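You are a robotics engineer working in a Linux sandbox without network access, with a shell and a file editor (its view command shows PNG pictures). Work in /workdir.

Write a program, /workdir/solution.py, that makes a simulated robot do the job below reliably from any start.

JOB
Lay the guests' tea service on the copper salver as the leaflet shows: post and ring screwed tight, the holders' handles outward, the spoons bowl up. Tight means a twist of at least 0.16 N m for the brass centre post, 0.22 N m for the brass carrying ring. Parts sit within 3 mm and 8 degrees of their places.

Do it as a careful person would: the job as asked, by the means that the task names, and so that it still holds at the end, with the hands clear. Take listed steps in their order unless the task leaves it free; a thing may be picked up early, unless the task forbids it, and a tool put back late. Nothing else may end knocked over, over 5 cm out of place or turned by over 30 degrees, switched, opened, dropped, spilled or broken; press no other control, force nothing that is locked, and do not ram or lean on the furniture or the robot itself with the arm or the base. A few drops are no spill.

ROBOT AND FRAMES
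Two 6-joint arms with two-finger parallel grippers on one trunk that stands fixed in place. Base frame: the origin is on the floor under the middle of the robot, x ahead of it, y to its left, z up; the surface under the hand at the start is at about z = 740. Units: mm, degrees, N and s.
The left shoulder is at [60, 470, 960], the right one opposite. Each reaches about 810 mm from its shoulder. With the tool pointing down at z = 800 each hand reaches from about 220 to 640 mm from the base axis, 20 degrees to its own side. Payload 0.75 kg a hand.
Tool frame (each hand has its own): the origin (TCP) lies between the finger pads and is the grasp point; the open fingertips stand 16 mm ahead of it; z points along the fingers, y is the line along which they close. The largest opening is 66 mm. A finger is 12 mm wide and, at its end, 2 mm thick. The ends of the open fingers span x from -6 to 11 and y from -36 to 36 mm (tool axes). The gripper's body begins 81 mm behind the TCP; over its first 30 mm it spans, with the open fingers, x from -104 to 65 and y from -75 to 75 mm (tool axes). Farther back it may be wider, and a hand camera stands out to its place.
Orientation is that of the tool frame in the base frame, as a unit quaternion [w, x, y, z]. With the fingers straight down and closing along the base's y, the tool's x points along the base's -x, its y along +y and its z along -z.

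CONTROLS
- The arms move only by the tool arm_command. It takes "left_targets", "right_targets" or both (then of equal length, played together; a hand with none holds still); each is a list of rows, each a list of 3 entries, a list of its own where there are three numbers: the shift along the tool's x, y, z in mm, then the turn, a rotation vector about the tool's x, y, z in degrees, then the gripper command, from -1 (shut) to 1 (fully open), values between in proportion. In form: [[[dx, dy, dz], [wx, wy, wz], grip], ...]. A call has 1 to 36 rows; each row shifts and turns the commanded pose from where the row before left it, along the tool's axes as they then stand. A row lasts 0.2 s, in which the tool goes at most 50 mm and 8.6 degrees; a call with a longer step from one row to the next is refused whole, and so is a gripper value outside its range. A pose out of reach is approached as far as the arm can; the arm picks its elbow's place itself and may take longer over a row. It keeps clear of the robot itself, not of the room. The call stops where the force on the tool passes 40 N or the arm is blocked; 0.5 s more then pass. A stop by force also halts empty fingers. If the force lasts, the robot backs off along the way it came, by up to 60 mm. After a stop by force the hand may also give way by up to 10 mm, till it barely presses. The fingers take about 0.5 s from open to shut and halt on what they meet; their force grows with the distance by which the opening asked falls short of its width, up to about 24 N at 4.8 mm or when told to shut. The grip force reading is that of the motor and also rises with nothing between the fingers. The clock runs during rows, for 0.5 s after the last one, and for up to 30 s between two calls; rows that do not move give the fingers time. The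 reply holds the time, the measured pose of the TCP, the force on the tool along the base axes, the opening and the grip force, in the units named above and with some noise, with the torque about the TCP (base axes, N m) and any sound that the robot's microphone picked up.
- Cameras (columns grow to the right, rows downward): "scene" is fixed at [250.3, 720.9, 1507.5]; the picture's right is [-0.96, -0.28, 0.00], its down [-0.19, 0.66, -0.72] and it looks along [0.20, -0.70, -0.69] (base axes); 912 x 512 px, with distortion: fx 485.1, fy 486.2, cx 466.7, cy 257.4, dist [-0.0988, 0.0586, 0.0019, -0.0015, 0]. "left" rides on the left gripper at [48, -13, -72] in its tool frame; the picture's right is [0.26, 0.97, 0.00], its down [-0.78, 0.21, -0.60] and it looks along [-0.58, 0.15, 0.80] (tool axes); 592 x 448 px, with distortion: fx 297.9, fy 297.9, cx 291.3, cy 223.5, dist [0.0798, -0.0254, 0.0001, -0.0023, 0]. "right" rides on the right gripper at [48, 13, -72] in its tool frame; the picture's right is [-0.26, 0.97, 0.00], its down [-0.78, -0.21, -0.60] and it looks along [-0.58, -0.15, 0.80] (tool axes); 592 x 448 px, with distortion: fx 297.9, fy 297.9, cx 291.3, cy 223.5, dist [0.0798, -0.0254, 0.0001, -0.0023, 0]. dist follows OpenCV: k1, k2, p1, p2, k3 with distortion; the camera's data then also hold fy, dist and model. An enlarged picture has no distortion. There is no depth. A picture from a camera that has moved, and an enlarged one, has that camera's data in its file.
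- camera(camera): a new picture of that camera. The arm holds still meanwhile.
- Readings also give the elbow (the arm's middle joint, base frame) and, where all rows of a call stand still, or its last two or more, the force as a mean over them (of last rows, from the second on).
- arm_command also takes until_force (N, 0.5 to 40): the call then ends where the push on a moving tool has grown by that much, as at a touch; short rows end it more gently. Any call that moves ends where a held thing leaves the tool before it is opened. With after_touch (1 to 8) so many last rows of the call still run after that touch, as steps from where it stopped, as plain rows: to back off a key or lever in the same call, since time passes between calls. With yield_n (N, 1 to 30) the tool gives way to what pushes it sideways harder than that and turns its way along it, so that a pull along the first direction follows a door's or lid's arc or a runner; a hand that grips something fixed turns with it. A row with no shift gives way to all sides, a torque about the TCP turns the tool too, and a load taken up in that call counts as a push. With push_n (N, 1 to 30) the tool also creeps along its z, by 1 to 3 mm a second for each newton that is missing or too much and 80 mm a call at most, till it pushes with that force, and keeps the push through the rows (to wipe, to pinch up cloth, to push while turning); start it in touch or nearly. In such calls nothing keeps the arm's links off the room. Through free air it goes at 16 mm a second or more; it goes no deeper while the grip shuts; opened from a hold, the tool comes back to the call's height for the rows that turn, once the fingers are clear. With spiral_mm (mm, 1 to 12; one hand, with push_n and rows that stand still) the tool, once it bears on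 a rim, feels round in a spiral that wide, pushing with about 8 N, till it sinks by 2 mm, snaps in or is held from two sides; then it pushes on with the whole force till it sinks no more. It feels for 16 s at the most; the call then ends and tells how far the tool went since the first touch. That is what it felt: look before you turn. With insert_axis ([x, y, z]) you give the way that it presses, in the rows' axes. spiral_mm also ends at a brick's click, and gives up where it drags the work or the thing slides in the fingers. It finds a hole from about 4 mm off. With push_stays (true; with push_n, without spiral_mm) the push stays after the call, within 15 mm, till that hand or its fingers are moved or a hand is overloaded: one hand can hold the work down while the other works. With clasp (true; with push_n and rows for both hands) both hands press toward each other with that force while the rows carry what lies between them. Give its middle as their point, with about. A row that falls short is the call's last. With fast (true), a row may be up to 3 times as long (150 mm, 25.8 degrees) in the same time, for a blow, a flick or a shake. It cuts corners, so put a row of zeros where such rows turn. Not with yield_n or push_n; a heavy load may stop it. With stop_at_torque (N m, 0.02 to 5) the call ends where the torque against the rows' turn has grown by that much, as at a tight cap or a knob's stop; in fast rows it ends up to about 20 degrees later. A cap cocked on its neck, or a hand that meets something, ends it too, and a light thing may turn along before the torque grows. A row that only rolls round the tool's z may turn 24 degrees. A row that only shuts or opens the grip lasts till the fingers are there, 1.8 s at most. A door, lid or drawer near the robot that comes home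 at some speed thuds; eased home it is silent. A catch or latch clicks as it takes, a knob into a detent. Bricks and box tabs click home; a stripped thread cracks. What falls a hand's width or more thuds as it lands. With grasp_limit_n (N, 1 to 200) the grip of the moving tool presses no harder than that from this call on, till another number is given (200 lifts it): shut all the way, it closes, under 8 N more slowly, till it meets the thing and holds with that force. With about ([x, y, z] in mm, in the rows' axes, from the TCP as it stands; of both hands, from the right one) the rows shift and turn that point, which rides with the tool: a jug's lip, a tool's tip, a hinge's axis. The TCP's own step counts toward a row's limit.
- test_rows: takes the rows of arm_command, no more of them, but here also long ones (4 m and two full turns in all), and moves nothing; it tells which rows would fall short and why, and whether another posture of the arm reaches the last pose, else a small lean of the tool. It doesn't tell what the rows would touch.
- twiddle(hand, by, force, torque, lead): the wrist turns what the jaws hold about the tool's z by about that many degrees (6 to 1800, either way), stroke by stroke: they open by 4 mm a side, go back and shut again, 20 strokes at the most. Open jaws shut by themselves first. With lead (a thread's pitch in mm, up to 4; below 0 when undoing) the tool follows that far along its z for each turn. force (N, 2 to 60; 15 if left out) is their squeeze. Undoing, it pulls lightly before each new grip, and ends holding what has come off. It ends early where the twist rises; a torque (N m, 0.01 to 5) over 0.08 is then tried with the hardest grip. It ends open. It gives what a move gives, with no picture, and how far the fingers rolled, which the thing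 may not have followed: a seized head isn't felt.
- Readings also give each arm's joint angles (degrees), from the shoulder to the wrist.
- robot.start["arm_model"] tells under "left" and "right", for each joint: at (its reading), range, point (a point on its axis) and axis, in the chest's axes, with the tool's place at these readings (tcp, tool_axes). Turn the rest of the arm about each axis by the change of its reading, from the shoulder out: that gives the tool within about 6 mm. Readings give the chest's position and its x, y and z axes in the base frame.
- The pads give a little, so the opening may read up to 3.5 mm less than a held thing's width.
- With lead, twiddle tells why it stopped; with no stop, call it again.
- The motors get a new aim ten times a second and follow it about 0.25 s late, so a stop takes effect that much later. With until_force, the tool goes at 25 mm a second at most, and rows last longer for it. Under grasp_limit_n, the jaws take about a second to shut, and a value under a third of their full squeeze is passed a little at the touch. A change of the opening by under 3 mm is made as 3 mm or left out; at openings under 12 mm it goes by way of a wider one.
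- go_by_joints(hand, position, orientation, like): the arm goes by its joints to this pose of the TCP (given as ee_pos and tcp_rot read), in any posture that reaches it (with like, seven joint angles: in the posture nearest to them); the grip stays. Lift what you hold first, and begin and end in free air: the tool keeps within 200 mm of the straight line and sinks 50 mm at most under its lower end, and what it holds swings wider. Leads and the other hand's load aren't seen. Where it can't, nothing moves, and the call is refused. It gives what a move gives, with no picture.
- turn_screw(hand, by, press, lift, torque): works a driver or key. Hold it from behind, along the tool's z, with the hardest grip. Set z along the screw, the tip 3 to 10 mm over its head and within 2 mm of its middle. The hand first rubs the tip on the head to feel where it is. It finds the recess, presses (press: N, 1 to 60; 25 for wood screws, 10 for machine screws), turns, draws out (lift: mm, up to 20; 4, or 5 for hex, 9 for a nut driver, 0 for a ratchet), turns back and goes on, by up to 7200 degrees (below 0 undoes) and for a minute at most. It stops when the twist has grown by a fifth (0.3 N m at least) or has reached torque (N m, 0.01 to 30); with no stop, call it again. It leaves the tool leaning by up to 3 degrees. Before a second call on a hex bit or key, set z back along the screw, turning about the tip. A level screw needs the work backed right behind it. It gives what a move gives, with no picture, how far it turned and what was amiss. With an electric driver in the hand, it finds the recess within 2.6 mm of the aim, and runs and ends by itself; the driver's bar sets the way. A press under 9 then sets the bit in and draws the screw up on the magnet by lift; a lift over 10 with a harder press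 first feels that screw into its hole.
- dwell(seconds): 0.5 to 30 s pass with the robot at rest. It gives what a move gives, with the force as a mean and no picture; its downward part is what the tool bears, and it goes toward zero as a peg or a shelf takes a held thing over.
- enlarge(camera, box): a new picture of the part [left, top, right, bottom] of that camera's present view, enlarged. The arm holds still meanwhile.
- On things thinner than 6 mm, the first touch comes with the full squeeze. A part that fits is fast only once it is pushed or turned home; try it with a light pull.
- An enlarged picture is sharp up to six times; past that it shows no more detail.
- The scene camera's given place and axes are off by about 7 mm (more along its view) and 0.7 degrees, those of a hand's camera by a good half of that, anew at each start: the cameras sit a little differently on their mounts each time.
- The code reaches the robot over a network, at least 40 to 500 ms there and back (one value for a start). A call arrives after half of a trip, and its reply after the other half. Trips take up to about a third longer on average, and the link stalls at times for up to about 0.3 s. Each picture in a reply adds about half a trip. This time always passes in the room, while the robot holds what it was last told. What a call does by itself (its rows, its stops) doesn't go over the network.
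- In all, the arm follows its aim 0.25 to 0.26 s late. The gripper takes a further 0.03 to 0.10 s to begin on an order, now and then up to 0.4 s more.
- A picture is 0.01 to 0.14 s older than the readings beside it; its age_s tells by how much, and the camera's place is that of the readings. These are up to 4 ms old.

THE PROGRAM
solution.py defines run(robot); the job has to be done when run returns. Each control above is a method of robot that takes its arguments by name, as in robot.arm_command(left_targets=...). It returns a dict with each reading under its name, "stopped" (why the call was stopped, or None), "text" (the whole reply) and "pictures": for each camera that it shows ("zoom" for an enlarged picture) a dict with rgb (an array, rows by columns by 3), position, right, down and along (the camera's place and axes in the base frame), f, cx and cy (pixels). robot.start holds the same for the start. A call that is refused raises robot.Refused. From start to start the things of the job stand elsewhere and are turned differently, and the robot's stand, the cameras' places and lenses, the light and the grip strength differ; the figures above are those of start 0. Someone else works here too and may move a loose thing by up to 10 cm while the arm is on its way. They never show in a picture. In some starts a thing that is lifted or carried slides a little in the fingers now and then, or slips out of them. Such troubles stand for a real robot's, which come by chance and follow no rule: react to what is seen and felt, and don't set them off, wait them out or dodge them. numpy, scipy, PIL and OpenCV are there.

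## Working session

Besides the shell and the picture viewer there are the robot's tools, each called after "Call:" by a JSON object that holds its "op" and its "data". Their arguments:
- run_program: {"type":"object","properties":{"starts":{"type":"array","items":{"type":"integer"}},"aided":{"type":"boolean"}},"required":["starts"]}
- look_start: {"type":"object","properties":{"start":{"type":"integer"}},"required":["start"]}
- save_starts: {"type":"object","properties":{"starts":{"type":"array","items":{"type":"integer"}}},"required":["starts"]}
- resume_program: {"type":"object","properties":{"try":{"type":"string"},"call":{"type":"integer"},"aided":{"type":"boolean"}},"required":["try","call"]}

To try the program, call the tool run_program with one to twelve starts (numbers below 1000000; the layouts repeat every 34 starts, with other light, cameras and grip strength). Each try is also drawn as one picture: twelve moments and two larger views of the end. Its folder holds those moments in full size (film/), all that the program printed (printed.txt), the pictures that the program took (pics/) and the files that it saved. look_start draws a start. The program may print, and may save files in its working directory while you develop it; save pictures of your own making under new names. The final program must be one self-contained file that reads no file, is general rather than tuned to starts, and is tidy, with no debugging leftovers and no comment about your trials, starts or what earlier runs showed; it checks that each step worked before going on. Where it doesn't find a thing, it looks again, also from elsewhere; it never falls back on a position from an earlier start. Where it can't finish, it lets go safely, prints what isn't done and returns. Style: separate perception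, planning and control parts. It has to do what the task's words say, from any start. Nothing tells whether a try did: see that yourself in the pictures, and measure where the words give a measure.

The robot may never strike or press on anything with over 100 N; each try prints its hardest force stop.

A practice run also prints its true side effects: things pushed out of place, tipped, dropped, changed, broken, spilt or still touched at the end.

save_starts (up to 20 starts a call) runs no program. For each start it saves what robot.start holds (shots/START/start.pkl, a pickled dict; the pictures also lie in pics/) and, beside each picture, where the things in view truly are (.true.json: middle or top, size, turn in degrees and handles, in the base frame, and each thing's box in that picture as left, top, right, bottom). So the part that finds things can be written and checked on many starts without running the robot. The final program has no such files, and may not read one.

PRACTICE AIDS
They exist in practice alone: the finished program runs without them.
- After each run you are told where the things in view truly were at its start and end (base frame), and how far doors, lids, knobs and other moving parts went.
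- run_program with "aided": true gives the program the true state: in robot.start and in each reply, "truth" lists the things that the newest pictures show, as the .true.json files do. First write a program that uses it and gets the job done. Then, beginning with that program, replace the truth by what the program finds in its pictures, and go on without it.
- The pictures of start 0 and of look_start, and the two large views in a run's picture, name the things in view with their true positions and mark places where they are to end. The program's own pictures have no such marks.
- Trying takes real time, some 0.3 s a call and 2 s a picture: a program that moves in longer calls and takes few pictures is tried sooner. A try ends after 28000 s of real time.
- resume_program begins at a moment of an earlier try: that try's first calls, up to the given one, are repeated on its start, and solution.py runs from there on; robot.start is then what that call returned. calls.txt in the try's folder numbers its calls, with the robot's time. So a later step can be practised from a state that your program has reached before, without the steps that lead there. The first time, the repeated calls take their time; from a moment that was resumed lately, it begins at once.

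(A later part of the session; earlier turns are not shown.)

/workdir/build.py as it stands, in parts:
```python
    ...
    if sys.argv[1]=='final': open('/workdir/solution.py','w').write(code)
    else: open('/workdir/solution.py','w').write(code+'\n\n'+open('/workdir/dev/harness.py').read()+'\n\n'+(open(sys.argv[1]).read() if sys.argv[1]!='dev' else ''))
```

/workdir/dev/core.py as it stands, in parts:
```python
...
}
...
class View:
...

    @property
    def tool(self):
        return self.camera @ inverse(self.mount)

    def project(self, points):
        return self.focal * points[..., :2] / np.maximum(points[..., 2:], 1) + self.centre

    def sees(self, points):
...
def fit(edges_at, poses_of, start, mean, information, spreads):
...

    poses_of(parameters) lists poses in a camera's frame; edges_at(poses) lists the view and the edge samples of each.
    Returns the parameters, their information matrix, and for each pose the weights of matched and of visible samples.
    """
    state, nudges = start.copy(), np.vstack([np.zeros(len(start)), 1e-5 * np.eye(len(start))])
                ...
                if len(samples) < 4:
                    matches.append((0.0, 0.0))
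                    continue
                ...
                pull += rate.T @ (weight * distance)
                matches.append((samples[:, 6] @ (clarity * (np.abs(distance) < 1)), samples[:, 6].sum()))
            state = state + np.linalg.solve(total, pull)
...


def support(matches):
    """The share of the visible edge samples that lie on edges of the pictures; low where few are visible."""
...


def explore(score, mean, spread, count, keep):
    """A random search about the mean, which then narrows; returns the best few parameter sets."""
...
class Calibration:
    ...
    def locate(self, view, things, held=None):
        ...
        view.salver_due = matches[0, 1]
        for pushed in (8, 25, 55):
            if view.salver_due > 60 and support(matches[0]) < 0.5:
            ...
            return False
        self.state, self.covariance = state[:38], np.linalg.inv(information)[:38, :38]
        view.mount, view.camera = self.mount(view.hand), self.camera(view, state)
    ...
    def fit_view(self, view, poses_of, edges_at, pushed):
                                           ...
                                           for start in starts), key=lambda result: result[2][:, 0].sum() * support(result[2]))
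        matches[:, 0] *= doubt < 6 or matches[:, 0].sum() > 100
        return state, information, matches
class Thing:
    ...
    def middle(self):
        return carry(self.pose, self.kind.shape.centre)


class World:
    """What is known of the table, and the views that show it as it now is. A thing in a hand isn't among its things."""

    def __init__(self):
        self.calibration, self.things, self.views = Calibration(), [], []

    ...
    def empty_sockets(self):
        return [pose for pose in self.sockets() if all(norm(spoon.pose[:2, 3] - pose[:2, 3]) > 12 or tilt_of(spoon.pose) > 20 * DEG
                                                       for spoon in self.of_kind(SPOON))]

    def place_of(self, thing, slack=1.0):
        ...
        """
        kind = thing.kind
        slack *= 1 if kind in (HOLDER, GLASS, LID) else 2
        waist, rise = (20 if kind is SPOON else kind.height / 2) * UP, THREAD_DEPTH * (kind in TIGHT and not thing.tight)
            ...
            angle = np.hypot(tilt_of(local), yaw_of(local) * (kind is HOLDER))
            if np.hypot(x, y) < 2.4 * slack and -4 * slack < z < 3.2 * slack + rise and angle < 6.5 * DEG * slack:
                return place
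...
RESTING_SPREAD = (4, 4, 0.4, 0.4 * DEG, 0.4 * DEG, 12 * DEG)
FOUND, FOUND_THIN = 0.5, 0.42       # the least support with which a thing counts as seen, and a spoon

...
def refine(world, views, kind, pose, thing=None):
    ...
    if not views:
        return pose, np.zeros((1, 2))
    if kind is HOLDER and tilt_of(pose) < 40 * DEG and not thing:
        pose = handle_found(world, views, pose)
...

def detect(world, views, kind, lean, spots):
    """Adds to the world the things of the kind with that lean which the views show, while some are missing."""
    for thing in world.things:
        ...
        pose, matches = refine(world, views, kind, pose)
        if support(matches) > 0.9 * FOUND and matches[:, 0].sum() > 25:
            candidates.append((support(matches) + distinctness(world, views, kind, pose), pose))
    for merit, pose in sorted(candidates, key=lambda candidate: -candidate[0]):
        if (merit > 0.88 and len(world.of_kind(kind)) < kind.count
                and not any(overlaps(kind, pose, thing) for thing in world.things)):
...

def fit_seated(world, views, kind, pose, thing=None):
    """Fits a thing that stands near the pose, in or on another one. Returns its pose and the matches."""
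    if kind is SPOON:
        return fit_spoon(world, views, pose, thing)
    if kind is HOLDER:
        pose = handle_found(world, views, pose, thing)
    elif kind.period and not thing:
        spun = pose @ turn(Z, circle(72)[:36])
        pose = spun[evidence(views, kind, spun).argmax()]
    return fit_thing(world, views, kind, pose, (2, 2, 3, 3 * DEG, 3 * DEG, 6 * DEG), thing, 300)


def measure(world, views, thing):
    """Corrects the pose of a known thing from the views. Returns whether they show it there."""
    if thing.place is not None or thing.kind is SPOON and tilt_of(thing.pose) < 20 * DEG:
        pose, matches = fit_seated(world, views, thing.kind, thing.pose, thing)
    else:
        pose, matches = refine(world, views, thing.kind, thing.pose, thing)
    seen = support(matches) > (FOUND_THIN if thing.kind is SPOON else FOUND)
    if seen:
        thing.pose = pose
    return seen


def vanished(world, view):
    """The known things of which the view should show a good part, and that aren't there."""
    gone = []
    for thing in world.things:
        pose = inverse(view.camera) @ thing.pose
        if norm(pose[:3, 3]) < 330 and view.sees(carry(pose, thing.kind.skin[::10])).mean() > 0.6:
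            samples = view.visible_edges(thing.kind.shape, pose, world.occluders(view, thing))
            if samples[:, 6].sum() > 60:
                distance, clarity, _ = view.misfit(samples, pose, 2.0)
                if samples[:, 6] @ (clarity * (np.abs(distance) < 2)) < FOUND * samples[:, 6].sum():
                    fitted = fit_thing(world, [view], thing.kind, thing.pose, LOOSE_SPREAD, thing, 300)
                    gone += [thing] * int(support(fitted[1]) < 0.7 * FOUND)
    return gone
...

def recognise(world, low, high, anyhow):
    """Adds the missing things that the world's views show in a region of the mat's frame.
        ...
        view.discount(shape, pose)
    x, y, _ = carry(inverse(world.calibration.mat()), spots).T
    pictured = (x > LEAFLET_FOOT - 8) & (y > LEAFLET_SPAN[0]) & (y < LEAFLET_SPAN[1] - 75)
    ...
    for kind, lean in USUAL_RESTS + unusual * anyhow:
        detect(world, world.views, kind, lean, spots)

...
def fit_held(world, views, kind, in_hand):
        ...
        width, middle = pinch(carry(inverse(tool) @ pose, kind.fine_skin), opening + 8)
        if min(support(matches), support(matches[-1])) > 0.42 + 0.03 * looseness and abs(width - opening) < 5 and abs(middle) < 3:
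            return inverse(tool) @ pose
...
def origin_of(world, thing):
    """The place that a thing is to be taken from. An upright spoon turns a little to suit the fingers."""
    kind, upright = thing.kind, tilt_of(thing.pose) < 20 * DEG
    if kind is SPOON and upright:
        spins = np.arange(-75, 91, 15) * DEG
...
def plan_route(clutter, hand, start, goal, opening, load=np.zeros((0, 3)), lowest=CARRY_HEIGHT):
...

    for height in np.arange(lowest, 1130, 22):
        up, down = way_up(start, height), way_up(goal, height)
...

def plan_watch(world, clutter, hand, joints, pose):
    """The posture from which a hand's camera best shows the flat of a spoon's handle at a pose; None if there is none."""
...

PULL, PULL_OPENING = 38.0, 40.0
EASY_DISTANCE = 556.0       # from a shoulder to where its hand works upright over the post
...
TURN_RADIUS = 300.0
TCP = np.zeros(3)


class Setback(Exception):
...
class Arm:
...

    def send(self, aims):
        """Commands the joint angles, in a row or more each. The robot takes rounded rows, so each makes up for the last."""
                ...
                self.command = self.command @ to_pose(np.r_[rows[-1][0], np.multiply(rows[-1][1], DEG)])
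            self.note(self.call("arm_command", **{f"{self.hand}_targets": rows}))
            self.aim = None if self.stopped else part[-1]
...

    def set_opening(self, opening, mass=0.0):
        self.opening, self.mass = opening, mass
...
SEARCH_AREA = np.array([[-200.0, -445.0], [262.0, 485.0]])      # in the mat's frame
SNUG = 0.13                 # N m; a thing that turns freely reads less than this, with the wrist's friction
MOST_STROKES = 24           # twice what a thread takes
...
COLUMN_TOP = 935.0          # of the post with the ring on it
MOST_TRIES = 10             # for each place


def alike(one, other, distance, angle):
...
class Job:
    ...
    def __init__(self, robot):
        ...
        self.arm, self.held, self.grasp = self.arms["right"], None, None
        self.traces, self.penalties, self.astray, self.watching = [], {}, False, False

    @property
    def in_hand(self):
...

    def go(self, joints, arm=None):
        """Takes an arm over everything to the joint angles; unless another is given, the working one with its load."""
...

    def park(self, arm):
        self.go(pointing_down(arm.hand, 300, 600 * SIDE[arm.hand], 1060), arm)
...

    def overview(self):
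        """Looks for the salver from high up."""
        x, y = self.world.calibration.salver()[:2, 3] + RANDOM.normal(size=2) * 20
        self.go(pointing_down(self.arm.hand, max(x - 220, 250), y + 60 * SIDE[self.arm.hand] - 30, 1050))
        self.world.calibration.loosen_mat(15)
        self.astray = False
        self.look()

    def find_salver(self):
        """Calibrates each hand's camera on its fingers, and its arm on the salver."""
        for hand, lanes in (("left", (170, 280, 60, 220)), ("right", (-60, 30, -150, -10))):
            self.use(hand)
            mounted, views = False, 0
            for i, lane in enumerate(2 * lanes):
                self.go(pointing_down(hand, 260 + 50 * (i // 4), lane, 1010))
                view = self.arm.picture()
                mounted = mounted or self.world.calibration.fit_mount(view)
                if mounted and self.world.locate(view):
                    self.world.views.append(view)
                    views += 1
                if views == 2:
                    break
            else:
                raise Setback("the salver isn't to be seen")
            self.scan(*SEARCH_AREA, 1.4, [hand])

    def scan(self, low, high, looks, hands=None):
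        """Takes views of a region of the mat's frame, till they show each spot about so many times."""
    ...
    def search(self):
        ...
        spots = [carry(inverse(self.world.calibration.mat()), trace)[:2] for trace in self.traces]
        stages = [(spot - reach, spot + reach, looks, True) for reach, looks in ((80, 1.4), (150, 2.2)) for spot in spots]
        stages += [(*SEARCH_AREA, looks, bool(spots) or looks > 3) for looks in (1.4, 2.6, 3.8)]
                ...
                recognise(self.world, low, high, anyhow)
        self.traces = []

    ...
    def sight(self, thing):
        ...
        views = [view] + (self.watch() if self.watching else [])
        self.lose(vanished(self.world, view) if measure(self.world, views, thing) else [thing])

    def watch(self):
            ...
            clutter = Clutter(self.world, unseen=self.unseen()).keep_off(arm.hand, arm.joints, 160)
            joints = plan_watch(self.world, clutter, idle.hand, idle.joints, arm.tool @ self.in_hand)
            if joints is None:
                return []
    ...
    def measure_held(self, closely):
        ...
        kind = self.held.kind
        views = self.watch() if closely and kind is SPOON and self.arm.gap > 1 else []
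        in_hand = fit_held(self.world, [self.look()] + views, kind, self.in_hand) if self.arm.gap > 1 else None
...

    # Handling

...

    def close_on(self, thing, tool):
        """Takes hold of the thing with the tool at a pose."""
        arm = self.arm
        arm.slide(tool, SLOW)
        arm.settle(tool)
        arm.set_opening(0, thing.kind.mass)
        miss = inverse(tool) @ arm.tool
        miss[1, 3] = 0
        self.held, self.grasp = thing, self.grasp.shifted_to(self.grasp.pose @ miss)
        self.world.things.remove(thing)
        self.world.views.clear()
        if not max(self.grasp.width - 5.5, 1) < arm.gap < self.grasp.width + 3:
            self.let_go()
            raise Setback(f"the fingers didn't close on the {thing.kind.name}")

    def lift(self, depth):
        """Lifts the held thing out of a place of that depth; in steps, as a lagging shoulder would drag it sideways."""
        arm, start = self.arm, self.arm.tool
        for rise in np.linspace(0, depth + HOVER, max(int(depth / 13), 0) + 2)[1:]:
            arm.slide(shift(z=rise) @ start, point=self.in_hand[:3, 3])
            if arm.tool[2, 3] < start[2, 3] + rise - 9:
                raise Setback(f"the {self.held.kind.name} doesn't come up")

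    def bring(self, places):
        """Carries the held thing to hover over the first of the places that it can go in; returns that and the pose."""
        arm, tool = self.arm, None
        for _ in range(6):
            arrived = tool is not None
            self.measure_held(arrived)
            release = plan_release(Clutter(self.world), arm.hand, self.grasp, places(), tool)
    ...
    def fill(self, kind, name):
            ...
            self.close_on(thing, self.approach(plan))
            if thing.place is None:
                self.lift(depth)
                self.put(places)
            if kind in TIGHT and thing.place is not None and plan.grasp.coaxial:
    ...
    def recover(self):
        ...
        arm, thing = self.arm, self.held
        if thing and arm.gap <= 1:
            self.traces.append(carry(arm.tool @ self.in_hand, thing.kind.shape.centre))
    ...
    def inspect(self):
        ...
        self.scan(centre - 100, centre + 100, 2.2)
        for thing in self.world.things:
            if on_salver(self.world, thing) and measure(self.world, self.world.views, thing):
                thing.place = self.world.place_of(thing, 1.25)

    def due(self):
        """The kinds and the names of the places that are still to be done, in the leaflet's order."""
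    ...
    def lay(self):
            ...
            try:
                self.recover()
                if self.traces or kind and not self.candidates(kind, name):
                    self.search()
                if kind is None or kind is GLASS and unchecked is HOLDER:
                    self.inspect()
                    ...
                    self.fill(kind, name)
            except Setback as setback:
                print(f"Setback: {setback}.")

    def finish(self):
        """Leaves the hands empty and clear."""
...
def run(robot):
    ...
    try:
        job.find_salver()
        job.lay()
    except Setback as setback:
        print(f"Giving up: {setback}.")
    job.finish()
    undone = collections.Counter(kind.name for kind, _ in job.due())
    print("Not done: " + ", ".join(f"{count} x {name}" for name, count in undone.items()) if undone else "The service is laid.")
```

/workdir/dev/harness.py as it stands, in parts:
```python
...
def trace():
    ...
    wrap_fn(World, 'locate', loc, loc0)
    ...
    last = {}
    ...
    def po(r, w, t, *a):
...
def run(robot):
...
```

View /workdir/v/m.png

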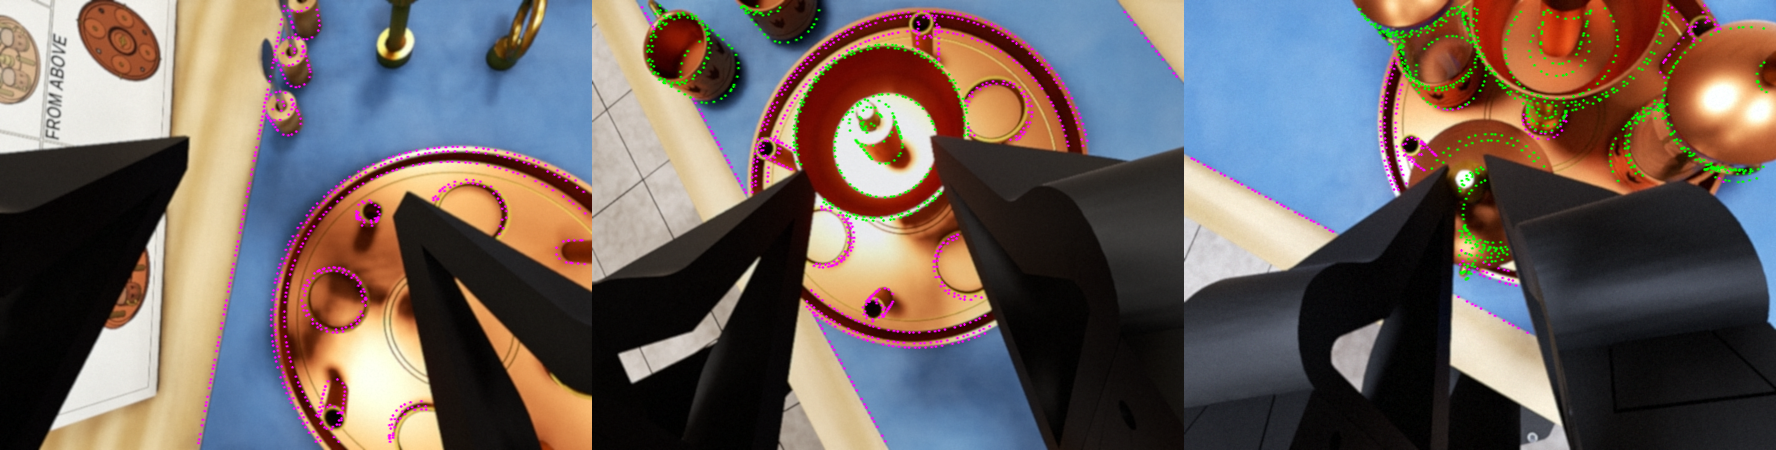

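```bash
cd /workdir/dev; cat > _e.py <<'E'
from ed import *
# ---- perception: presence
sub('c','''    Returns the parameters, their information matrix, and for each pose the weights of matched and of visible samples.
''','''    Returns the parameters, their information matrix, and the matches: for each pose, the weights of the matched and of
    the visible samples, and the sum of their responses.
''')
sub('c','''                    matches.append((0.0, 0.0))''','''                    matches.append((0.0, 0.0, 0.0))''')
sub('c','''                matches.append((samples[:, 6] @ (clarity * (np.abs(distance) < 1)), samples[:, 6].sum()))''',
'''                response = view.response(samples, poses[:1])[0] if spread == 1 else 0
                matches.append((samples[:, 6] @ (clarity * (np.abs(distance) < 1)), *samples[:, 6].sum() * np.array([1, response])))''')
block('c','def support(matches):','def explore(','''NO_MATCHES = np.zeros((1, 3))


def support(matches):
    """The share of the visible edge samples that lie on edges of the pictures; low where few are visible."""
    matched, visible, _ = np.reshape(matches, (-1, 3)).sum(0)
    return matched / (visible + 4)


def presence(matches):
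    """How surely a fitted thing is there: about 1 if it is, even in a blurred picture, and under 0.5 by chance."""
    matched, visible, responded = np.reshape(matches, (-1, 3)).sum(0)
    return (matched + responded) / (visible + 12)


''')
block('c','''        for pushed in (8, 25, 55):''','''        self.state, self.covariance = state[:38]''','''        for pushed, gain in ((8, 0.04), (25, 0.08), (55, 0.08)):
            if view.salver_due > 60 and support(matches[0]) < 0.5:
                other = self.fit_view(view, poses_of, edges_at, pushed)
                if (support(other[2][0]) > support(matches[0]) + gain and presence(other[2][0]) > 0.7 + gain
                        and other[2][0, 0] > 12 * pushed ** 0.5):
                    state, information, matches = other
        if presence(matches) < 0.6 or matches[:, 0].sum() < 10 or matches[0, 1] > 60 and presence(matches[0]) < 0.66:
            return False
''')
sub('c','''        matches[:, 0] *= doubt < 6 or matches[:, 0].sum() > 100''','''        matches[:, ::2] *= doubt < 6 or matches[:, 0].sum() > 100''')
sub('c','''FOUND, FOUND_THIN = 0.5, 0.42       # the least support with which a thing counts as seen, and a spoon''',
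'''SEEN, ABSENT = 0.6, 0.42        # the presence from which a known thing counts as seen, and that under which it is gone''')
sub('c','''        return pose, np.zeros((1, 2))
    if kind is HOLDER and tilt_of''','''        return pose, NO_MATCHES
    if kind is HOLDER and tilt_of''')
sub('c','''        return pose, np.zeros((1, 2))
    fits = []''','''        return pose, NO_MATCHES
    fits = []''')
sub('c','''def detect(world, views, kind, lean, spots):
    """Adds to the world the things of the kind with that lean which the views show, while some are missing."""''',
'''def detect(world, views, kind, lean, spots, least):
    """Adds to the world the things of the kind with that lean which the views show, while some are missing.

    Their support and distinctness have to add up to the `least`.
    """''')
sub('c','''        if support(matches) > 0.9 * FOUND and matches[:, 0].sum() > 25:''','''        if support(matches) > 0.45 * least and matches[:, 0].sum() > 25:''')
sub('c','''        if (merit > 0.88 and len''','''        if (merit > least and len''')
block('c','def fit_seated(','def vanished(','''def fit_seated(world, views, kind, pose, thing=None):
    """Fits a thing that stands near the pose, in or on another one; as sitting level if the views allow it.

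    Returns its pose and the matches.
    """
    if kind is SPOON:
        return fit_spoon(world, views, pose, thing)
    if kind is HOLDER:
        pose = handle_found(world, views, pose, thing)
    elif kind.period and not thing:
        spun = pose @ turn(Z, circle(72)[:36])
        pose = spun[evidence(views, kind, spun).argmax()]
    pose, matches = fit_thing(world, views, kind, pose, (2, 2, 3, 3 * DEG, 3 * DEG, 6 * DEG), thing, 300)
    height = MAT_Z + LAYOUT[kind][0, 2, 3]
    if kind not in TIGHT and tilt_of(pose) < 7 * DEG and abs(pose[2, 3] - height) < 4:
        level = shift(*carry(pose, kind.height / 2 * UP)[:2], height) @ turn(Z, yaw_of(pose))
        level, level_matches = fit_thing(world, views, kind, level, RESTING_SPREAD, thing, 300)
        if support(level_matches) > support(matches) - 0.05:
            return level, level_matches
    return pose, matches


def measure(world, views, thing):
    """Corrects the pose of a known thing, if the views show it there. Returns the matches."""
    if thing.place is not None or thing.socketed:
        pose, matches = fit_seated(world, views, thing.kind, thing.pose, thing)
    else:
        pose, matches = refine(world, views, thing.kind, thing.pose, thing)
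    if presence(matches) > SEEN:
        thing.pose = pose
    return matches


''')
sub('c','''< FOUND * samples[:, 6].sum():''','''< 0.5 * samples[:, 6].sum():''')
sub('c','''int(support(fitted[1]) < 0.7 * FOUND)''','''int(presence(fitted[1]) < ABSENT)''')
block('c','def recognise(','''    x, y, _ = carry(inverse(world.calibration.mat()), spots).T''','''def recognise(world, low, high, least, anyhow):
    """Adds the missing things that the world's views show in a region of the mat's frame; `least` is as for detect.

    With `anyhow`, they may also be on the salver, or lie in a way that only a fall brings about.
    """
    salver, spots = world.calibration.salver(), busy_spots(world, world.views, low, high)
    for view, (shape, pose) in itertools.product(world.views, world.bodies()):
        view.discount(shape, pose)
    seats = [(SPOON, socket) for socket in world.empty_sockets() if anyhow or norm((socket - salver)[:2, 3]) > SALVER_RADIUS]
    seats += [(kind, pose) for kind in KINDS[:-1] if anyhow
              for place, pose in enumerate(salver @ LAYOUT[kind]) if not world.at_place(kind, place)]
    fits = [(kind, *fit_seated(world, world.views, kind, seat)) for kind, seat in seats if kind in world.missing()]
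    for kind, pose, matches in sorted(fits, key=lambda fitted: -presence(fitted[2])):
        if kind in world.missing() and presence(matches) > (0.76 if anyhow else SEEN):
            world.things.append(Thing(kind, pose))
            world.things[-1].place = world.place_of(world.things[-1])
''')
sub('c','''        detect(world, world.views, kind, lean, spots)''','''        detect(world, world.views, kind, lean, spots, least)''')
sub('c','''        if min(support(matches), support(matches[-1])) > 0.42 + 0.03 * looseness and abs(width - opening) < 5 and abs(middle) < 3:''',
'''        if min(presence(matches), presence(matches[-1])) > SEEN + 0.04 * looseness and abs(width - opening) < 5 and abs(middle) < 3:''')
sub('c','''        return carry(self.pose, self.kind.shape.centre)

''','''        return carry(self.pose, self.kind.shape.centre)

    @property
    def socketed(self):
        """Whether it is a spoon that stands in a tube or a stand."""
        return self.kind is SPOON and tilt_of(self.pose) < 20 * DEG

''')
sub('c','''        return [pose for pose in self.sockets() if all(norm(spoon.pose[:2, 3] - pose[:2, 3]) > 12 or tilt_of(spoon.pose) > 20 * DEG
                                                       for spoon in self.of_kind(SPOON))]''',
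'''        return [pose for pose in self.sockets()
                if all(norm(thing.pose[:2, 3] - pose[:2, 3]) > 12 for thing in self.things if thing.socketed)]''')
sub('c','''angle < 6.5 * DEG * slack''','''angle < (5.5 if kind is HOLDER else 6.5) * DEG * slack''')
# ---- planning
sub('d','''    kind, upright = thing.kind, tilt_of(thing.pose) < 20 * DEG
    if kind is SPOON and upright:''','''    kind = thing.kind
    if thing.socketed:''')
sub('d','''    for height in np.arange(lowest, 1130, 22):''','''    for height in np.arange(lowest, 1130, 22) if np.isfinite(goal).all() else ():''')
block('d','def plan_watch(','PULL, PULL_OPENING','''def plan_watch(world, clutter, hand, joints, pose, across):
    """The postures from which a hand's camera best shows the handle of a spoon at a pose, looking along `across`."""
    handle = carry(pose, np.linspace(0, 50, 8)[:, None] * UP)
    cameras, postures = viewpoints(clutter, hand, np.tile(handle[0], (10000, 1)), (0.6, 1.05), (260, 460))
    rays = cameras[:, :3, 3] - handle[0]
    merits = np.abs(rays @ across) / norm(rays) ** 2 * (1 - 0.1 * np.abs(postures - joints).max(1))
    tried = np.argsort(-merits)[::4]
    for i in tried:
        merits[i] *= 1.1 - np.any([shape.hides(carry(inverse(at), handle), carry(inverse(at), cameras[i, :3, 3]))
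                                   for shape, at in world.bodies()], 0).mean()
    return postures[tried[np.argsort(-merits[tried])[:6]]]


''')
# ---- control
sub('e','''TCP = np.zeros(3)
''','''TCP = np.zeros(3)
LIGHT_GRIP, FULL_GRIP = 6.0, 200.0          # limits to the fingers' force, in N
''')
sub('e','''    def send(self, aims):''','''    def send(self, aims, **options):''')
sub('e','''**{f"{self.hand}_targets": rows}))''','''**{f"{self.hand}_targets": rows}, **options))''')
block('e','    def set_opening(',None,'''    def set_opening(self, opening, mass=0.0, grip=FULL_GRIP):
        """Opens or shuts the fingers; `mass` is that of what they then hold."""
        self.opening, self.mass = opening, mass
        self.send([self.aim_for(self.reading) if self.aim is None else self.aim], grasp_limit_n=grip)
''')
sub('e','''    @property
    def joints(self):''','''    @property
    def empty(self):
        """Whether the fingers have shut on nothing."""
        return self.gap < 0.5

    @property
    def joints(self):''')
# ---- job
block('f','    def go(self, joints, arm=None):','    def park(','''    def route(self, joints, arm):
        """The legs of a free way for an arm and its load to the joint angles, or None."""
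        clutter, load = Clutter(self.world), np.zeros((0, 3))
        if arm is self.idle:
            clutter.keep_off(self.arm.hand, self.arm.joints, 110)
        elif self.held:
            load = carry(self.in_hand, self.held.kind.skin)
        return plan_route(clutter, arm.hand, arm.joints, joints, max(arm.gap, arm.opening), load,
                          max(CARRY_HEIGHT, self.unseen() + 15))

    def go(self, joints, arm=None):
        """Takes an arm over everything to the joint angles; unless another is given, the working one."""
        arm = arm or self.arm
        if arm is self.arm and self.watching:
            self.park(self.idle)
        legs = self.route(joints, arm)
        if legs is None:
            raise Setback(f"the {arm.hand} arm finds no free way")
        arm.trim, self.watching = np.eye(4), arm is self.idle
        for leg, speed in zip(legs, (BRISK, BRISK, STEADY)):
            if np.ptp(leg, axis=0).max() > 0.3 * DEG:
                arm.follow(leg, speed)

''')
block('f','    def overview(self):','    def scan(','''    def overview(self):
        """Looks for the salver from high up."""
        hand = self.arm.hand
        x, y = self.world.calibration.salver()[:2, 3] + RANDOM.normal(size=2) * 25
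        self.go(pointing_down(hand, np.clip(x - 220, 230, 290), np.clip(y, min(LANES[hand]), max(LANES[hand]) - 20), 1020))
        self.world.calibration.loosen_mat(15)
        self.astray = False
        self.look()

    def find_salver(self, hand):
        """Calibrates a hand's camera on its fingers, and its arm on the salver."""
        self.use(hand)
        mounted, views = False, 0
        for i, lane in enumerate(2 * LANES[hand]):
            self.go(pointing_down(hand, 260 + 50 * (i // 4), lane, 1010))
            view = self.arm.picture()
            mounted = mounted or self.world.calibration.fit_mount(view)
            if mounted and self.world.locate(view):
                self.world.views.append(view)
                views += 1
            if views == 2:
                self.uncalibrated.remove(hand)
                return self.scan(*SEARCH_AREA, 1.4, [hand])
        raise Setback("the salver isn't to be seen")

''')
sub('f','''SNUG = 0.13 ''','''LANES = {"left": (170, 280, 60, 220), "right": (-60, 30, -150, -10)}    # the y from which each hand may see the salver
SNUG = 0.13 ''')
sub('f','''        self.traces, self.penalties, self.astray, self.watching = [], {}, False, False
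''','''        self.traces, self.penalties, self.astray, self.watching = [], {}, False, False
        self.uncalibrated = list(SIDE)
''')
block('f','''        stages = [(spot - reach''','''        self.traces = []''','''        stages = [(spot - reach, spot + reach, looks, least, True)
                  for reach, looks, least in ((80, 1.4, 0.88), (150, 2.2, 0.8)) for spot in spots]
        stages += [(*SEARCH_AREA, looks, least, bool(spots) or looks > 3) for looks, least in ((1.4, 0.85), (2.6, 0.78), (3.8, 0.7))]
        for low, high, looks, least, anyhow in stages:
            if self.world.missing():
                self.scan(low, high, looks)
                recognise(self.world, low, high, least, anyhow)
''')
sub('f','''if measure(self.world, views, thing) else [thing])''','''if presence(measure(self.world, views, thing)) > SEEN else [thing])''')
sub('f','''            joints = plan_watch(self.world, clutter, idle.hand, idle.joints, arm.tool @ self.in_hand)
''','''            postures = plan_watch(self.world, clutter, idle.hand, idle.joints, arm.tool @ self.in_hand, arm.tool[:3, 1])
            joints = next((joints for joints in postures if self.route(joints, idle)), None)
''')
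block('f','''        views = self.watch() if closely''','''    # Handling''','''        views = self.watch() if closely and kind is SPOON and not self.arm.empty else []
        in_hand = None if self.arm.empty else fit_held(self.world, [self.look()] + views, kind, self.in_hand)
        if in_hand is not None:
            self.grasp = self.grasp.shifted_to(inverse(in_hand))
        elif self.arm.empty or not self.grasp.width - 5 < self.arm.gap < self.grasp.width + 2:
            raise Setback(f"the {kind.name} isn't between the fingers")

''')
block('f','    def close_on(','    def lift(','''    def close_on(self, thing, tool):
        """Takes hold of the thing with the tool at a pose. For a lying spoon, the fingertips feel for the ground."""
        arm = self.arm
        arm.slide(tool, SLOW)
        if thing.kind is SPOON and not thing.socketed:
            arm.dip(tool, FINGERTIP * UP, PRESS)
        else:
            arm.settle(tool)
        arm.set_opening(0, thing.kind.mass, LIGHT_GRIP if thing.socketed else FULL_GRIP)
        miss = inverse(tool) @ arm.tool
        miss[1, 3] = 0
        self.held, self.grasp = thing, self.grasp.shifted_to(self.grasp.pose @ miss)
        self.world.things.remove(thing)
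        self.world.views.clear()
        if not max(self.grasp.width - 5.5, 2) < arm.gap < self.grasp.width + 3:
            self.let_go()
            raise Setback(f"the fingers didn't close on the {thing.kind.name}")

    def draw_out(self, depth):
        """Lifts the held spoon out of its socket, where it would jam unless it is upright and only lightly held."""
        arm, pose = self.arm, self.arm.tool @ self.in_hand
        waist = carry(pose, 18 * UP)
        upright = turned_about(waist, np.cross(pose[:3, 2], UP)) @ arm.tool
        arm.slide(upright, SLOW, carry(self.in_hand, 18 * UP))
        self.world.calibration.loosen_mat(1.0)
        self.lift(depth)
        arm.set_opening(0, self.held.kind.mass)

''')
sub('f','''            if thing.place is None:
                self.lift(depth)
                self.put(places)''','''            if thing.place is None:
                (self.draw_out if thing.socketed else self.lift)(depth)
                self.put(places)''')
sub('f','''        if thing and arm.gap <= 1:''','''        if thing and arm.empty:''')
block('f','''        for thing in self.world.things:
            if on_salver(self.world, thing) and measure''','''    def due(''','''        gone = []
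        for thing in self.world.things:
            matches = measure(self.world, self.world.views, thing) if on_salver(self.world, thing) else NO_MATCHES
            if presence(matches) > SEEN:
                thing.place = self.world.place_of(thing, 1.25)
            elif presence(matches) < ABSENT and matches[:, 1].sum() > 80 and thing.kind not in TIGHT:
                gone.append(thing)
        self.lose(gone)

''')
sub('f','''                self.recover()
                if self.traces or kind''','''                self.recover()
                while self.uncalibrated:
                    self.find_salver(self.uncalibrated[0])
                if self.traces or kind''')
sub('f','''            except Setback as setback:
                print(f"Setback: {setback}.")

    def finish''','''            except MISHAPS as mishap:
                print(f"Setback: {mishap}.")

    def finish''')
sub('f','''                return
            except Setback as setback:
                print(f"Setback: {setback}.")
''','''                return
            except MISHAPS as mishap:
                print(f"Setback: {mishap}.")
''')
sub('f','''    try:
        job.find_salver()
        job.lay()
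    except Setback as setback:
        print(f"Giving up: {setback}.")
''','''    job.lay()
''')
sub('f','''MOST_TRIES = 10             # for each place
''','''MOST_TRIES = 10             # for each place
MISHAPS = (Setback, ValueError)     # the latter where a fit or a plan has no solution
''')
sub('../dev/harness.py',"lambda r, w, lo, hi, a: log('RECOGNISE', lo, hi, a,","lambda r, w, lo, hi, le, a: log('RECOGNISE', lo, hi, le, a,")
sub('../dev/harness.py',"lambda r, w, c, h, j, p: log('plan watch', r is not None and (tool_pose(h, r) @ CAMERA_MOUNT[h])[:3, 3] - p[:3, 3], p[:3, 1])","lambda r, w, c, h, j, p, a: log('plan watch', len(r) and (tool_pose(h, r[0]) @ CAMERA_MOUNT[h])[:3, 3] - p[:3, 3], a)")
s=open('harness.py').read()
s=s.replace("'sup', round(support(r[1]), 2), r[1].round().tolist()","'sup', round(support(r[1]), 2), 'pre', round(presence(r[1]), 2), r[1][:, 1].round()").replace("'sup', round(support(last['m']), 2), last['m'].round().tolist()","'sup', round(support(last['m']), 2), 'pre', round(presence(last['m']), 2), last['m'][:, 1].round()")
s=s.replace("job.watching = getattr(job, 'watching', False)","job.uncalibrated = []")
s=s.replace("    wrap_fn(Job, 'lower',","    wrap_fn(Job, 'draw_out', lambda r, job, d: log('  DRAWN'))\n    wrap_fn(Job, 'lower',")
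open('harness.py','w').write(s)
E
python3 _e.py; cd ..; python3 build.py; cd dev; python3 t56.py 45:19 44:253 40:1209 | grep -E "ok|^4"; python3 t41.py; cat x30.py
```

```text
45:19
  ok True
44:253
  ok True
40:1209
  ok True
(60, -200) 0 right 21.53318056884395 [418.53  53.53 756.  ] 35.0 [-0.    0.82 -0.57] 2.0320818424224854
(60, -200) 1.5 right 28.34861557912328 [ 439.   -111.61  754.27] 108.00000000000001 [ 0.31 -0.02 -0.95] 3.9250831604003906
(60, -200) 3 right 28.567506920325155 [ 439.   -111.61  754.27] 125.99999999999997 [ 0.08  0.58 -0.81] 3.90657901763916
(60, -200) 4.5 right 29.287334974980432 [ 439.   -111.61  754.27] 76.0 [ 0.24 -0.05 -0.97] 3.542480945587158
(0, -170) 1 None

def main(robot):
    due = Job.due
    Job.due = lambda self: [s for s in due(self) if s[0] in (POST, SPOON)]
    true_run(robot)
```

```bash
cd /workdir; python3 build.py dev/x30.py
```

```text
(no output)
```

Call:
{"op": "run_program", "data": {"starts": [41,42,43,3,24]}}

```text
start 41: the program ran to its end; ended at 838 s after 419 calls; force stops 0; side effects: none; picture: runs/033_start41/film.png
truly, at the start (base frame, mm): copper service salver middle [435.0, 120.0, 774.0], turned -90.0 degrees; copper sugar dish middle [294.0, -64.0, 769.0], turned -89.0 degrees; copper glass holder middle [256.0, 302.0, 763.0], turned -173.0 degrees; blue-rimmed tea glass middle [319.0, 504.0, 783.0], turned -40.0 degrees; copper glass lid middle [274.0, -212.0, 767.0], turned 48.0 degrees; guest spoon middle [577.0, -15.0, 804.0], turned -90.0 degrees; copper glass holder middle [402.0, 327.0, 774.0], turned 90.0 degrees; blue-rimmed tea glass middle [402.0, 435.0, 795.0], turned -90.0 degrees; copper glass lid middle [489.0, -289.0, 758.0], turned 16.0 degrees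; guest spoon middle [577.0, -57.0, 804.0], turned -90.0 degrees; copper glass holder middle [488.0, 327.0, 774.0], turned 90.0 degrees; blue-rimmed tea glass middle [488.0, 435.0, 795.0], turned -90.0 degrees; copper glass lid middle [403.0, -218.0, 770.0], turned -96.0 degrees; guest spoon middle [577.0, -99.0, 804.0], turned -90.0 degrees; copper glass holder middle [574.0, 327.0, 774.0], turned 90.0 degrees; blue-rimmed tea glass middle [574.0, 435.0, 795.0], turned -90.0 degrees
truly, at the end (base frame, mm): copper service salver middle [438.0, 117.0, 774.0], turned -90.0 degrees; copper sugar dish middle [294.0, -64.0, 769.0], turned -89.0 degrees; copper glass holder middle [256.0, 302.0, 763.0], turned -173.0 degrees; blue-rimmed tea glass middle [319.0, 504.0, 783.0], turned -40.0 degrees; copper glass lid middle [273.0, -212.0, 767.0], turned 47.0 degrees; guest spoon middle [502.0, 182.0, 808.0], turned -74.0 degrees; copper glass holder middle [402.0, 327.0, 774.0], turned 90.0 degrees; blue-rimmed tea glass middle [402.0, 435.0, 795.0], turned -90.0 degrees; copper glass lid middle [489.0, -289.0, 758.0], turned 16.0 degrees; guest spoon middle [370.0, 185.0, 808.0], turned -136.0 degrees; copper glass holder middle [488.0, 327.0, 774.0], turned 90.0 degrees; blue-rimmed tea glass middle [488.0, 435.0, 795.0], turned -90.0 degrees; copper glass lid middle [403.0, -218.0, 770.0], turned -96.0 degrees; guest spoon middle [503.0, 52.0, 808.0], turned -135.0 degrees; copper glass holder middle [574.0, 327.0, 774.0], turned 90.0 degrees; blue-rimmed tea glass middle [574.0, 435.0, 795.0], turned -90.0 degrees

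start 42: the program ran to its end; ended at 815 s after 473 calls; force stops 0; side effects: none; picture: runs/033_start42/film.png
truly, at the start (base frame, mm): copper service salver middle [485.0, 120.0, 774.0], turned -90.0 degrees; copper sugar dish middle [383.0, -85.0, 769.0], turned -90.0 degrees; copper glass holder middle [366.0, 327.0, 774.0], turned 90.0 degrees; blue-rimmed tea glass middle [367.0, 475.0, 795.0], turned -31.0 degrees; copper glass lid middle [315.0, -183.0, 765.0], turned 78.0 degrees; guest spoon middle [627.0, -15.0, 804.0], turned -90.0 degrees; copper glass holder middle [452.0, 327.0, 774.0], turned 90.0 degrees; blue-rimmed tea glass middle [452.0, 435.0, 795.0], turned -90.0 degrees; copper glass lid middle [399.0, -205.0, 770.0], turned 93.0 degrees; guest spoon middle [627.0, -57.0, 804.0], turned -90.0 degrees; copper glass holder middle [538.0, 327.0, 774.0], turned 90.0 degrees; blue-rimmed tea glass middle [538.0, 435.0, 795.0], turned -90.0 degrees; copper glass lid middle [579.0, -286.0, 758.0], turned -42.0 degrees; guest spoon middle [627.0, -99.0, 804.0], turned -90.0 degrees; copper glass holder middle [624.0, 327.0, 774.0], turned 90.0 degrees; blue-rimmed tea glass middle [624.0, 435.0, 795.0], turned -90.0 degrees
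truly, at the end (base frame, mm): copper service salver middle [485.0, 120.0, 774.0], turned -90.0 degrees; copper sugar dish middle [383.0, -85.0, 769.0], turned -90.0 degrees; copper glass holder middle [366.0, 327.0, 774.0], turned 90.0 degrees; blue-rimmed tea glass middle [367.0, 475.0, 795.0], turned -31.0 degrees; copper glass lid middle [314.0, -183.0, 765.0], turned 79.0 degrees; guest spoon middle [551.0, 185.0, 808.0], turned -76.0 degrees; copper glass holder middle [452.0, 327.0, 774.0], turned 90.0 degrees; blue-rimmed tea glass middle [452.0, 435.0, 795.0], turned -90.0 degrees; copper glass lid middle [399.0, -205.0, 770.0], turned 93.0 degrees; guest spoon middle [418.0, 188.0, 808.0], turned -122.0 degrees; copper glass holder middle [538.0, 327.0, 774.0], turned 90.0 degrees; blue-rimmed tea glass middle [538.0, 435.0, 795.0], turned -90.0 degrees; copper glass holder middle [624.0, 326.0, 774.0], turned 90.0 degrees; blue-rimmed tea glass middle [624.0, 435.0, 795.0], turned -90.0 degrees; copper glass lid middle [624.0, -198.0, 770.0], turned -90.0 degrees; guest spoon middle [419.0, 51.0, 808.0], turned -168.0 degrees

start 43: the program ran to its end; ended at 697 s after 415 calls; force stops 0; side effects: none; picture: runs/033_start43/film.png
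truly, at the start (base frame, mm): copper service salver middle [485.0, 120.0, 774.0], turned -90.0 degrees; copper sugar dish middle [324.0, -70.0, 766.0], turned 149.0 degrees; copper glass holder middle [366.0, 327.0, 774.0], turned 90.0 degrees; blue-rimmed tea glass middle [366.0, 435.0, 795.0], turned -90.0 degrees; copper glass lid middle [353.0, -198.0, 770.0], turned -24.0 degrees; guest spoon middle [627.0, -15.0, 804.0], turned -90.0 degrees; copper glass holder middle [452.0, 327.0, 774.0], turned 90.0 degrees; blue-rimmed tea glass middle [452.0, 435.0, 795.0], turned -90.0 degrees; copper glass lid middle [452.0, -198.0, 770.0], turned -90.0 degrees; guest spoon middle [627.0, -57.0, 804.0], turned -90.0 degrees; copper glass holder middle [538.0, 327.0, 774.0], turned 90.0 degrees; blue-rimmed tea glass middle [538.0, 435.0, 795.0], turned -90.0 degrees; copper glass lid middle [525.0, -273.0, 758.0], turned -5.0 degrees; guest spoon middle [627.0, -99.0, 804.0], turned -90.0 degrees; copper glass holder middle [624.0, 327.0, 774.0], turned 90.0 degrees; blue-rimmed tea glass middle [624.0, 435.0, 795.0], turned -90.0 degrees
truly, at the end (base frame, mm): copper service salver middle [458.0, 136.0, 774.0], turned -87.0 degrees; copper sugar dish middle [323.0, -70.0, 766.0], turned 149.0 degrees; copper glass holder middle [366.0, 327.0, 774.0], turned 90.0 degrees; blue-rimmed tea glass middle [366.0, 435.0, 795.0], turned -90.0 degrees; copper glass lid middle [353.0, -198.0, 770.0], turned -24.0 degrees; guest spoon middle [523.0, 204.0, 808.0], turned -115.0 degrees; copper glass holder middle [452.0, 327.0, 774.0], turned 90.0 degrees; blue-rimmed tea glass middle [452.0, 435.0, 795.0], turned -90.0 degrees; copper glass lid middle [452.0, -198.0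, 770.0], turned -90.0 degrees; guest spoon middle [386.0, 199.0, 808.0], turned -118.0 degrees; copper glass holder middle [538.0, 327.0, 774.0], turned 90.0 degrees; blue-rimmed tea glass middle [538.0, 435.0, 795.0], turned -90.0 degrees; copper glass lid middle [525.0, -273.0, 758.0], turned -5.0 degrees; guest spoon middle [528.0, 73.0, 808.0], turned -148.0 degrees; copper glass holder middle [624.0, 327.0, 774.0], turned 90.0 degrees; blue-rimmed tea glass middle [624.0, 435.0, 795.0], turned -90.0 degrees

start 3: the program ran to its end; ended at 824 s after 447 calls; force stops 0; side effects: none; picture: runs/033_start3/film.png
truly, at the start (base frame, mm): copper service salver middle [485.0, 220.0, 774.0], turned -90.0 degrees; copper sugar dish middle [339.0, 22.0, 769.0], turned 74.0 degrees; copper glass holder middle [366.0, 427.0, 774.0], turned 90.0 degrees; blue-rimmed tea glass middle [332.0, 669.0, 765.0], turned 11.0 degrees; copper glass lid middle [380.0, -106.0, 770.0], turned 13.0 degrees; guest spoon middle [627.0, 85.0, 804.0], turned -90.0 degrees; copper glass holder middle [452.0, 427.0, 774.0], turned 90.0 degrees; blue-rimmed tea glass middle [452.0, 535.0, 795.0], turned -90.0 degrees; copper glass lid middle [493.0, -181.0, 758.0], turned -81.0 degrees; guest spoon middle [627.0, 43.0, 804.0], turned -90.0 degrees; copper glass holder middle [538.0, 427.0, 774.0], turned 90.0 degrees; blue-rimmed tea glass middle [538.0, 535.0, 795.0], turned -90.0 degrees; copper glass lid middle [538.0, -98.0, 770.0], turned -90.0 degrees; guest spoon middle [627.0, 1.0, 804.0], turned -90.0 degrees; copper glass holder middle [624.0, 427.0, 774.0], turned 90.0 degrees; blue-rimmed tea glass middle [624.0, 535.0, 795.0], turned -90.0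 degrees
truly, at the end (base frame, mm): copper service salver middle [486.0, 220.0, 774.0], turned -90.0 degrees; copper sugar dish middle [339.0, 22.0, 769.0], turned 74.0 degrees; copper glass holder middle [366.0, 427.0, 774.0], turned 90.0 degrees; blue-rimmed tea glass middle [332.0, 669.0, 765.0], turned 11.0 degrees; copper glass lid middle [380.0, -106.0, 770.0], turned 12.0 degrees; guest spoon middle [554.0, 151.0, 808.0], turned 45.0 degrees; copper glass holder middle [452.0, 427.0, 774.0], turned 90.0 degrees; blue-rimmed tea glass middle [452.0, 535.0, 795.0], turned -90.0 degrees; copper glass lid middle [493.0, -181.0, 758.0], turned -81.0 degrees; guest spoon middle [417.0, 288.0, 808.0], turned -136.0 degrees; copper glass holder middle [538.0, 427.0, 774.0], turned 90.0 degrees; blue-rimmed tea glass middle [538.0, 535.0, 795.0], turned -90.0 degrees; copper glass lid middle [538.0, -98.0, 770.0], turned -90.0 degrees; guest spoon middle [547.0, 282.0, 808.0], turned -62.0 degrees; copper glass holder middle [624.0, 427.0, 774.0], turned 90.0 degrees; blue-rimmed tea glass middle [624.0, 535.0, 795.0], turned -90.0 degrees

start 24: the program ran to its end; ended at 1111 s after 540 calls; force stops 0; side effects: none; picture: runs/033_start24/film.png
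truly, at the start (base frame, mm): copper service salver middle [535.0, 170.0, 774.0], turned -90.0 degrees; copper sugar dish middle [400.0, -25.0, 769.0], turned 115.0 degrees; copper glass holder middle [416.0, 377.0, 774.0], turned 90.0 degrees; blue-rimmed tea glass middle [413.0, 564.0, 783.0], turned 18.0 degrees; copper glass lid middle [411.0, -138.0, 770.0], turned 155.0 degrees; guest spoon middle [677.0, 35.0, 804.0], turned -90.0 degrees; copper glass holder middle [502.0, 377.0, 774.0], turned 90.0 degrees; blue-rimmed tea glass middle [502.0, 485.0, 795.0], turned -90.0 degrees; copper glass lid middle [502.0, -148.0, 770.0], turned -90.0 degrees; guest spoon middle [677.0, -7.0, 804.0], turned -90.0 degrees; copper glass holder middle [588.0, 377.0, 774.0], turned 90.0 degrees; blue-rimmed tea glass middle [588.0, 485.0, 795.0], turned -90.0 degrees; copper glass lid middle [625.0, -241.0, 758.0], turned -174.0 degrees; guest spoon middle [677.0, -49.0, 804.0], turned -90.0 degrees; copper glass holder middle [674.0, 377.0, 774.0], turned 90.0 degrees; blue-rimmed tea glass middle [674.0, 485.0, 795.0], turned -90.0 degrees
truly, at the end (base frame, mm): copper service salver middle [506.0, 183.0, 774.0], turned -86.0 degrees; copper sugar dish middle [400.0, -25.0, 769.0], turned 115.0 degrees; copper glass holder middle [416.0, 377.0, 774.0], turned 90.0 degrees; blue-rimmed tea glass middle [413.0, 564.0, 783.0], turned 18.0 degrees; copper glass lid middle [411.0, -138.0, 770.0], turned 155.0 degrees; guest spoon middle [579.0, 119.0, 808.0], turned 35.0 degrees; copper glass holder middle [502.0, 377.0, 774.0], turned 90.0 degrees; blue-rimmed tea glass middle [502.0, 485.0, 795.0], turned -90.0 degrees; copper glass lid middle [502.0, -148.0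, 770.0], turned -90.0 degrees; guest spoon middle [437.0, 244.0, 808.0], turned 47.0 degrees; copper glass holder middle [588.0, 377.0, 774.0], turned 90.0 degrees; blue-rimmed tea glass middle [588.0, 485.0, 795.0], turned -90.0 degrees; copper glass lid middle [625.0, -241.0, 758.0], turned -174.0 degrees; guest spoon middle [568.0, 254.0, 808.0], turned 137.0 degrees; copper glass holder middle [674.0, 377.0, 774.0], turned 90.0 degrees; blue-rimmed tea glass middle [674.0, 485.0, 795.0], turned -90.0 degrees
```

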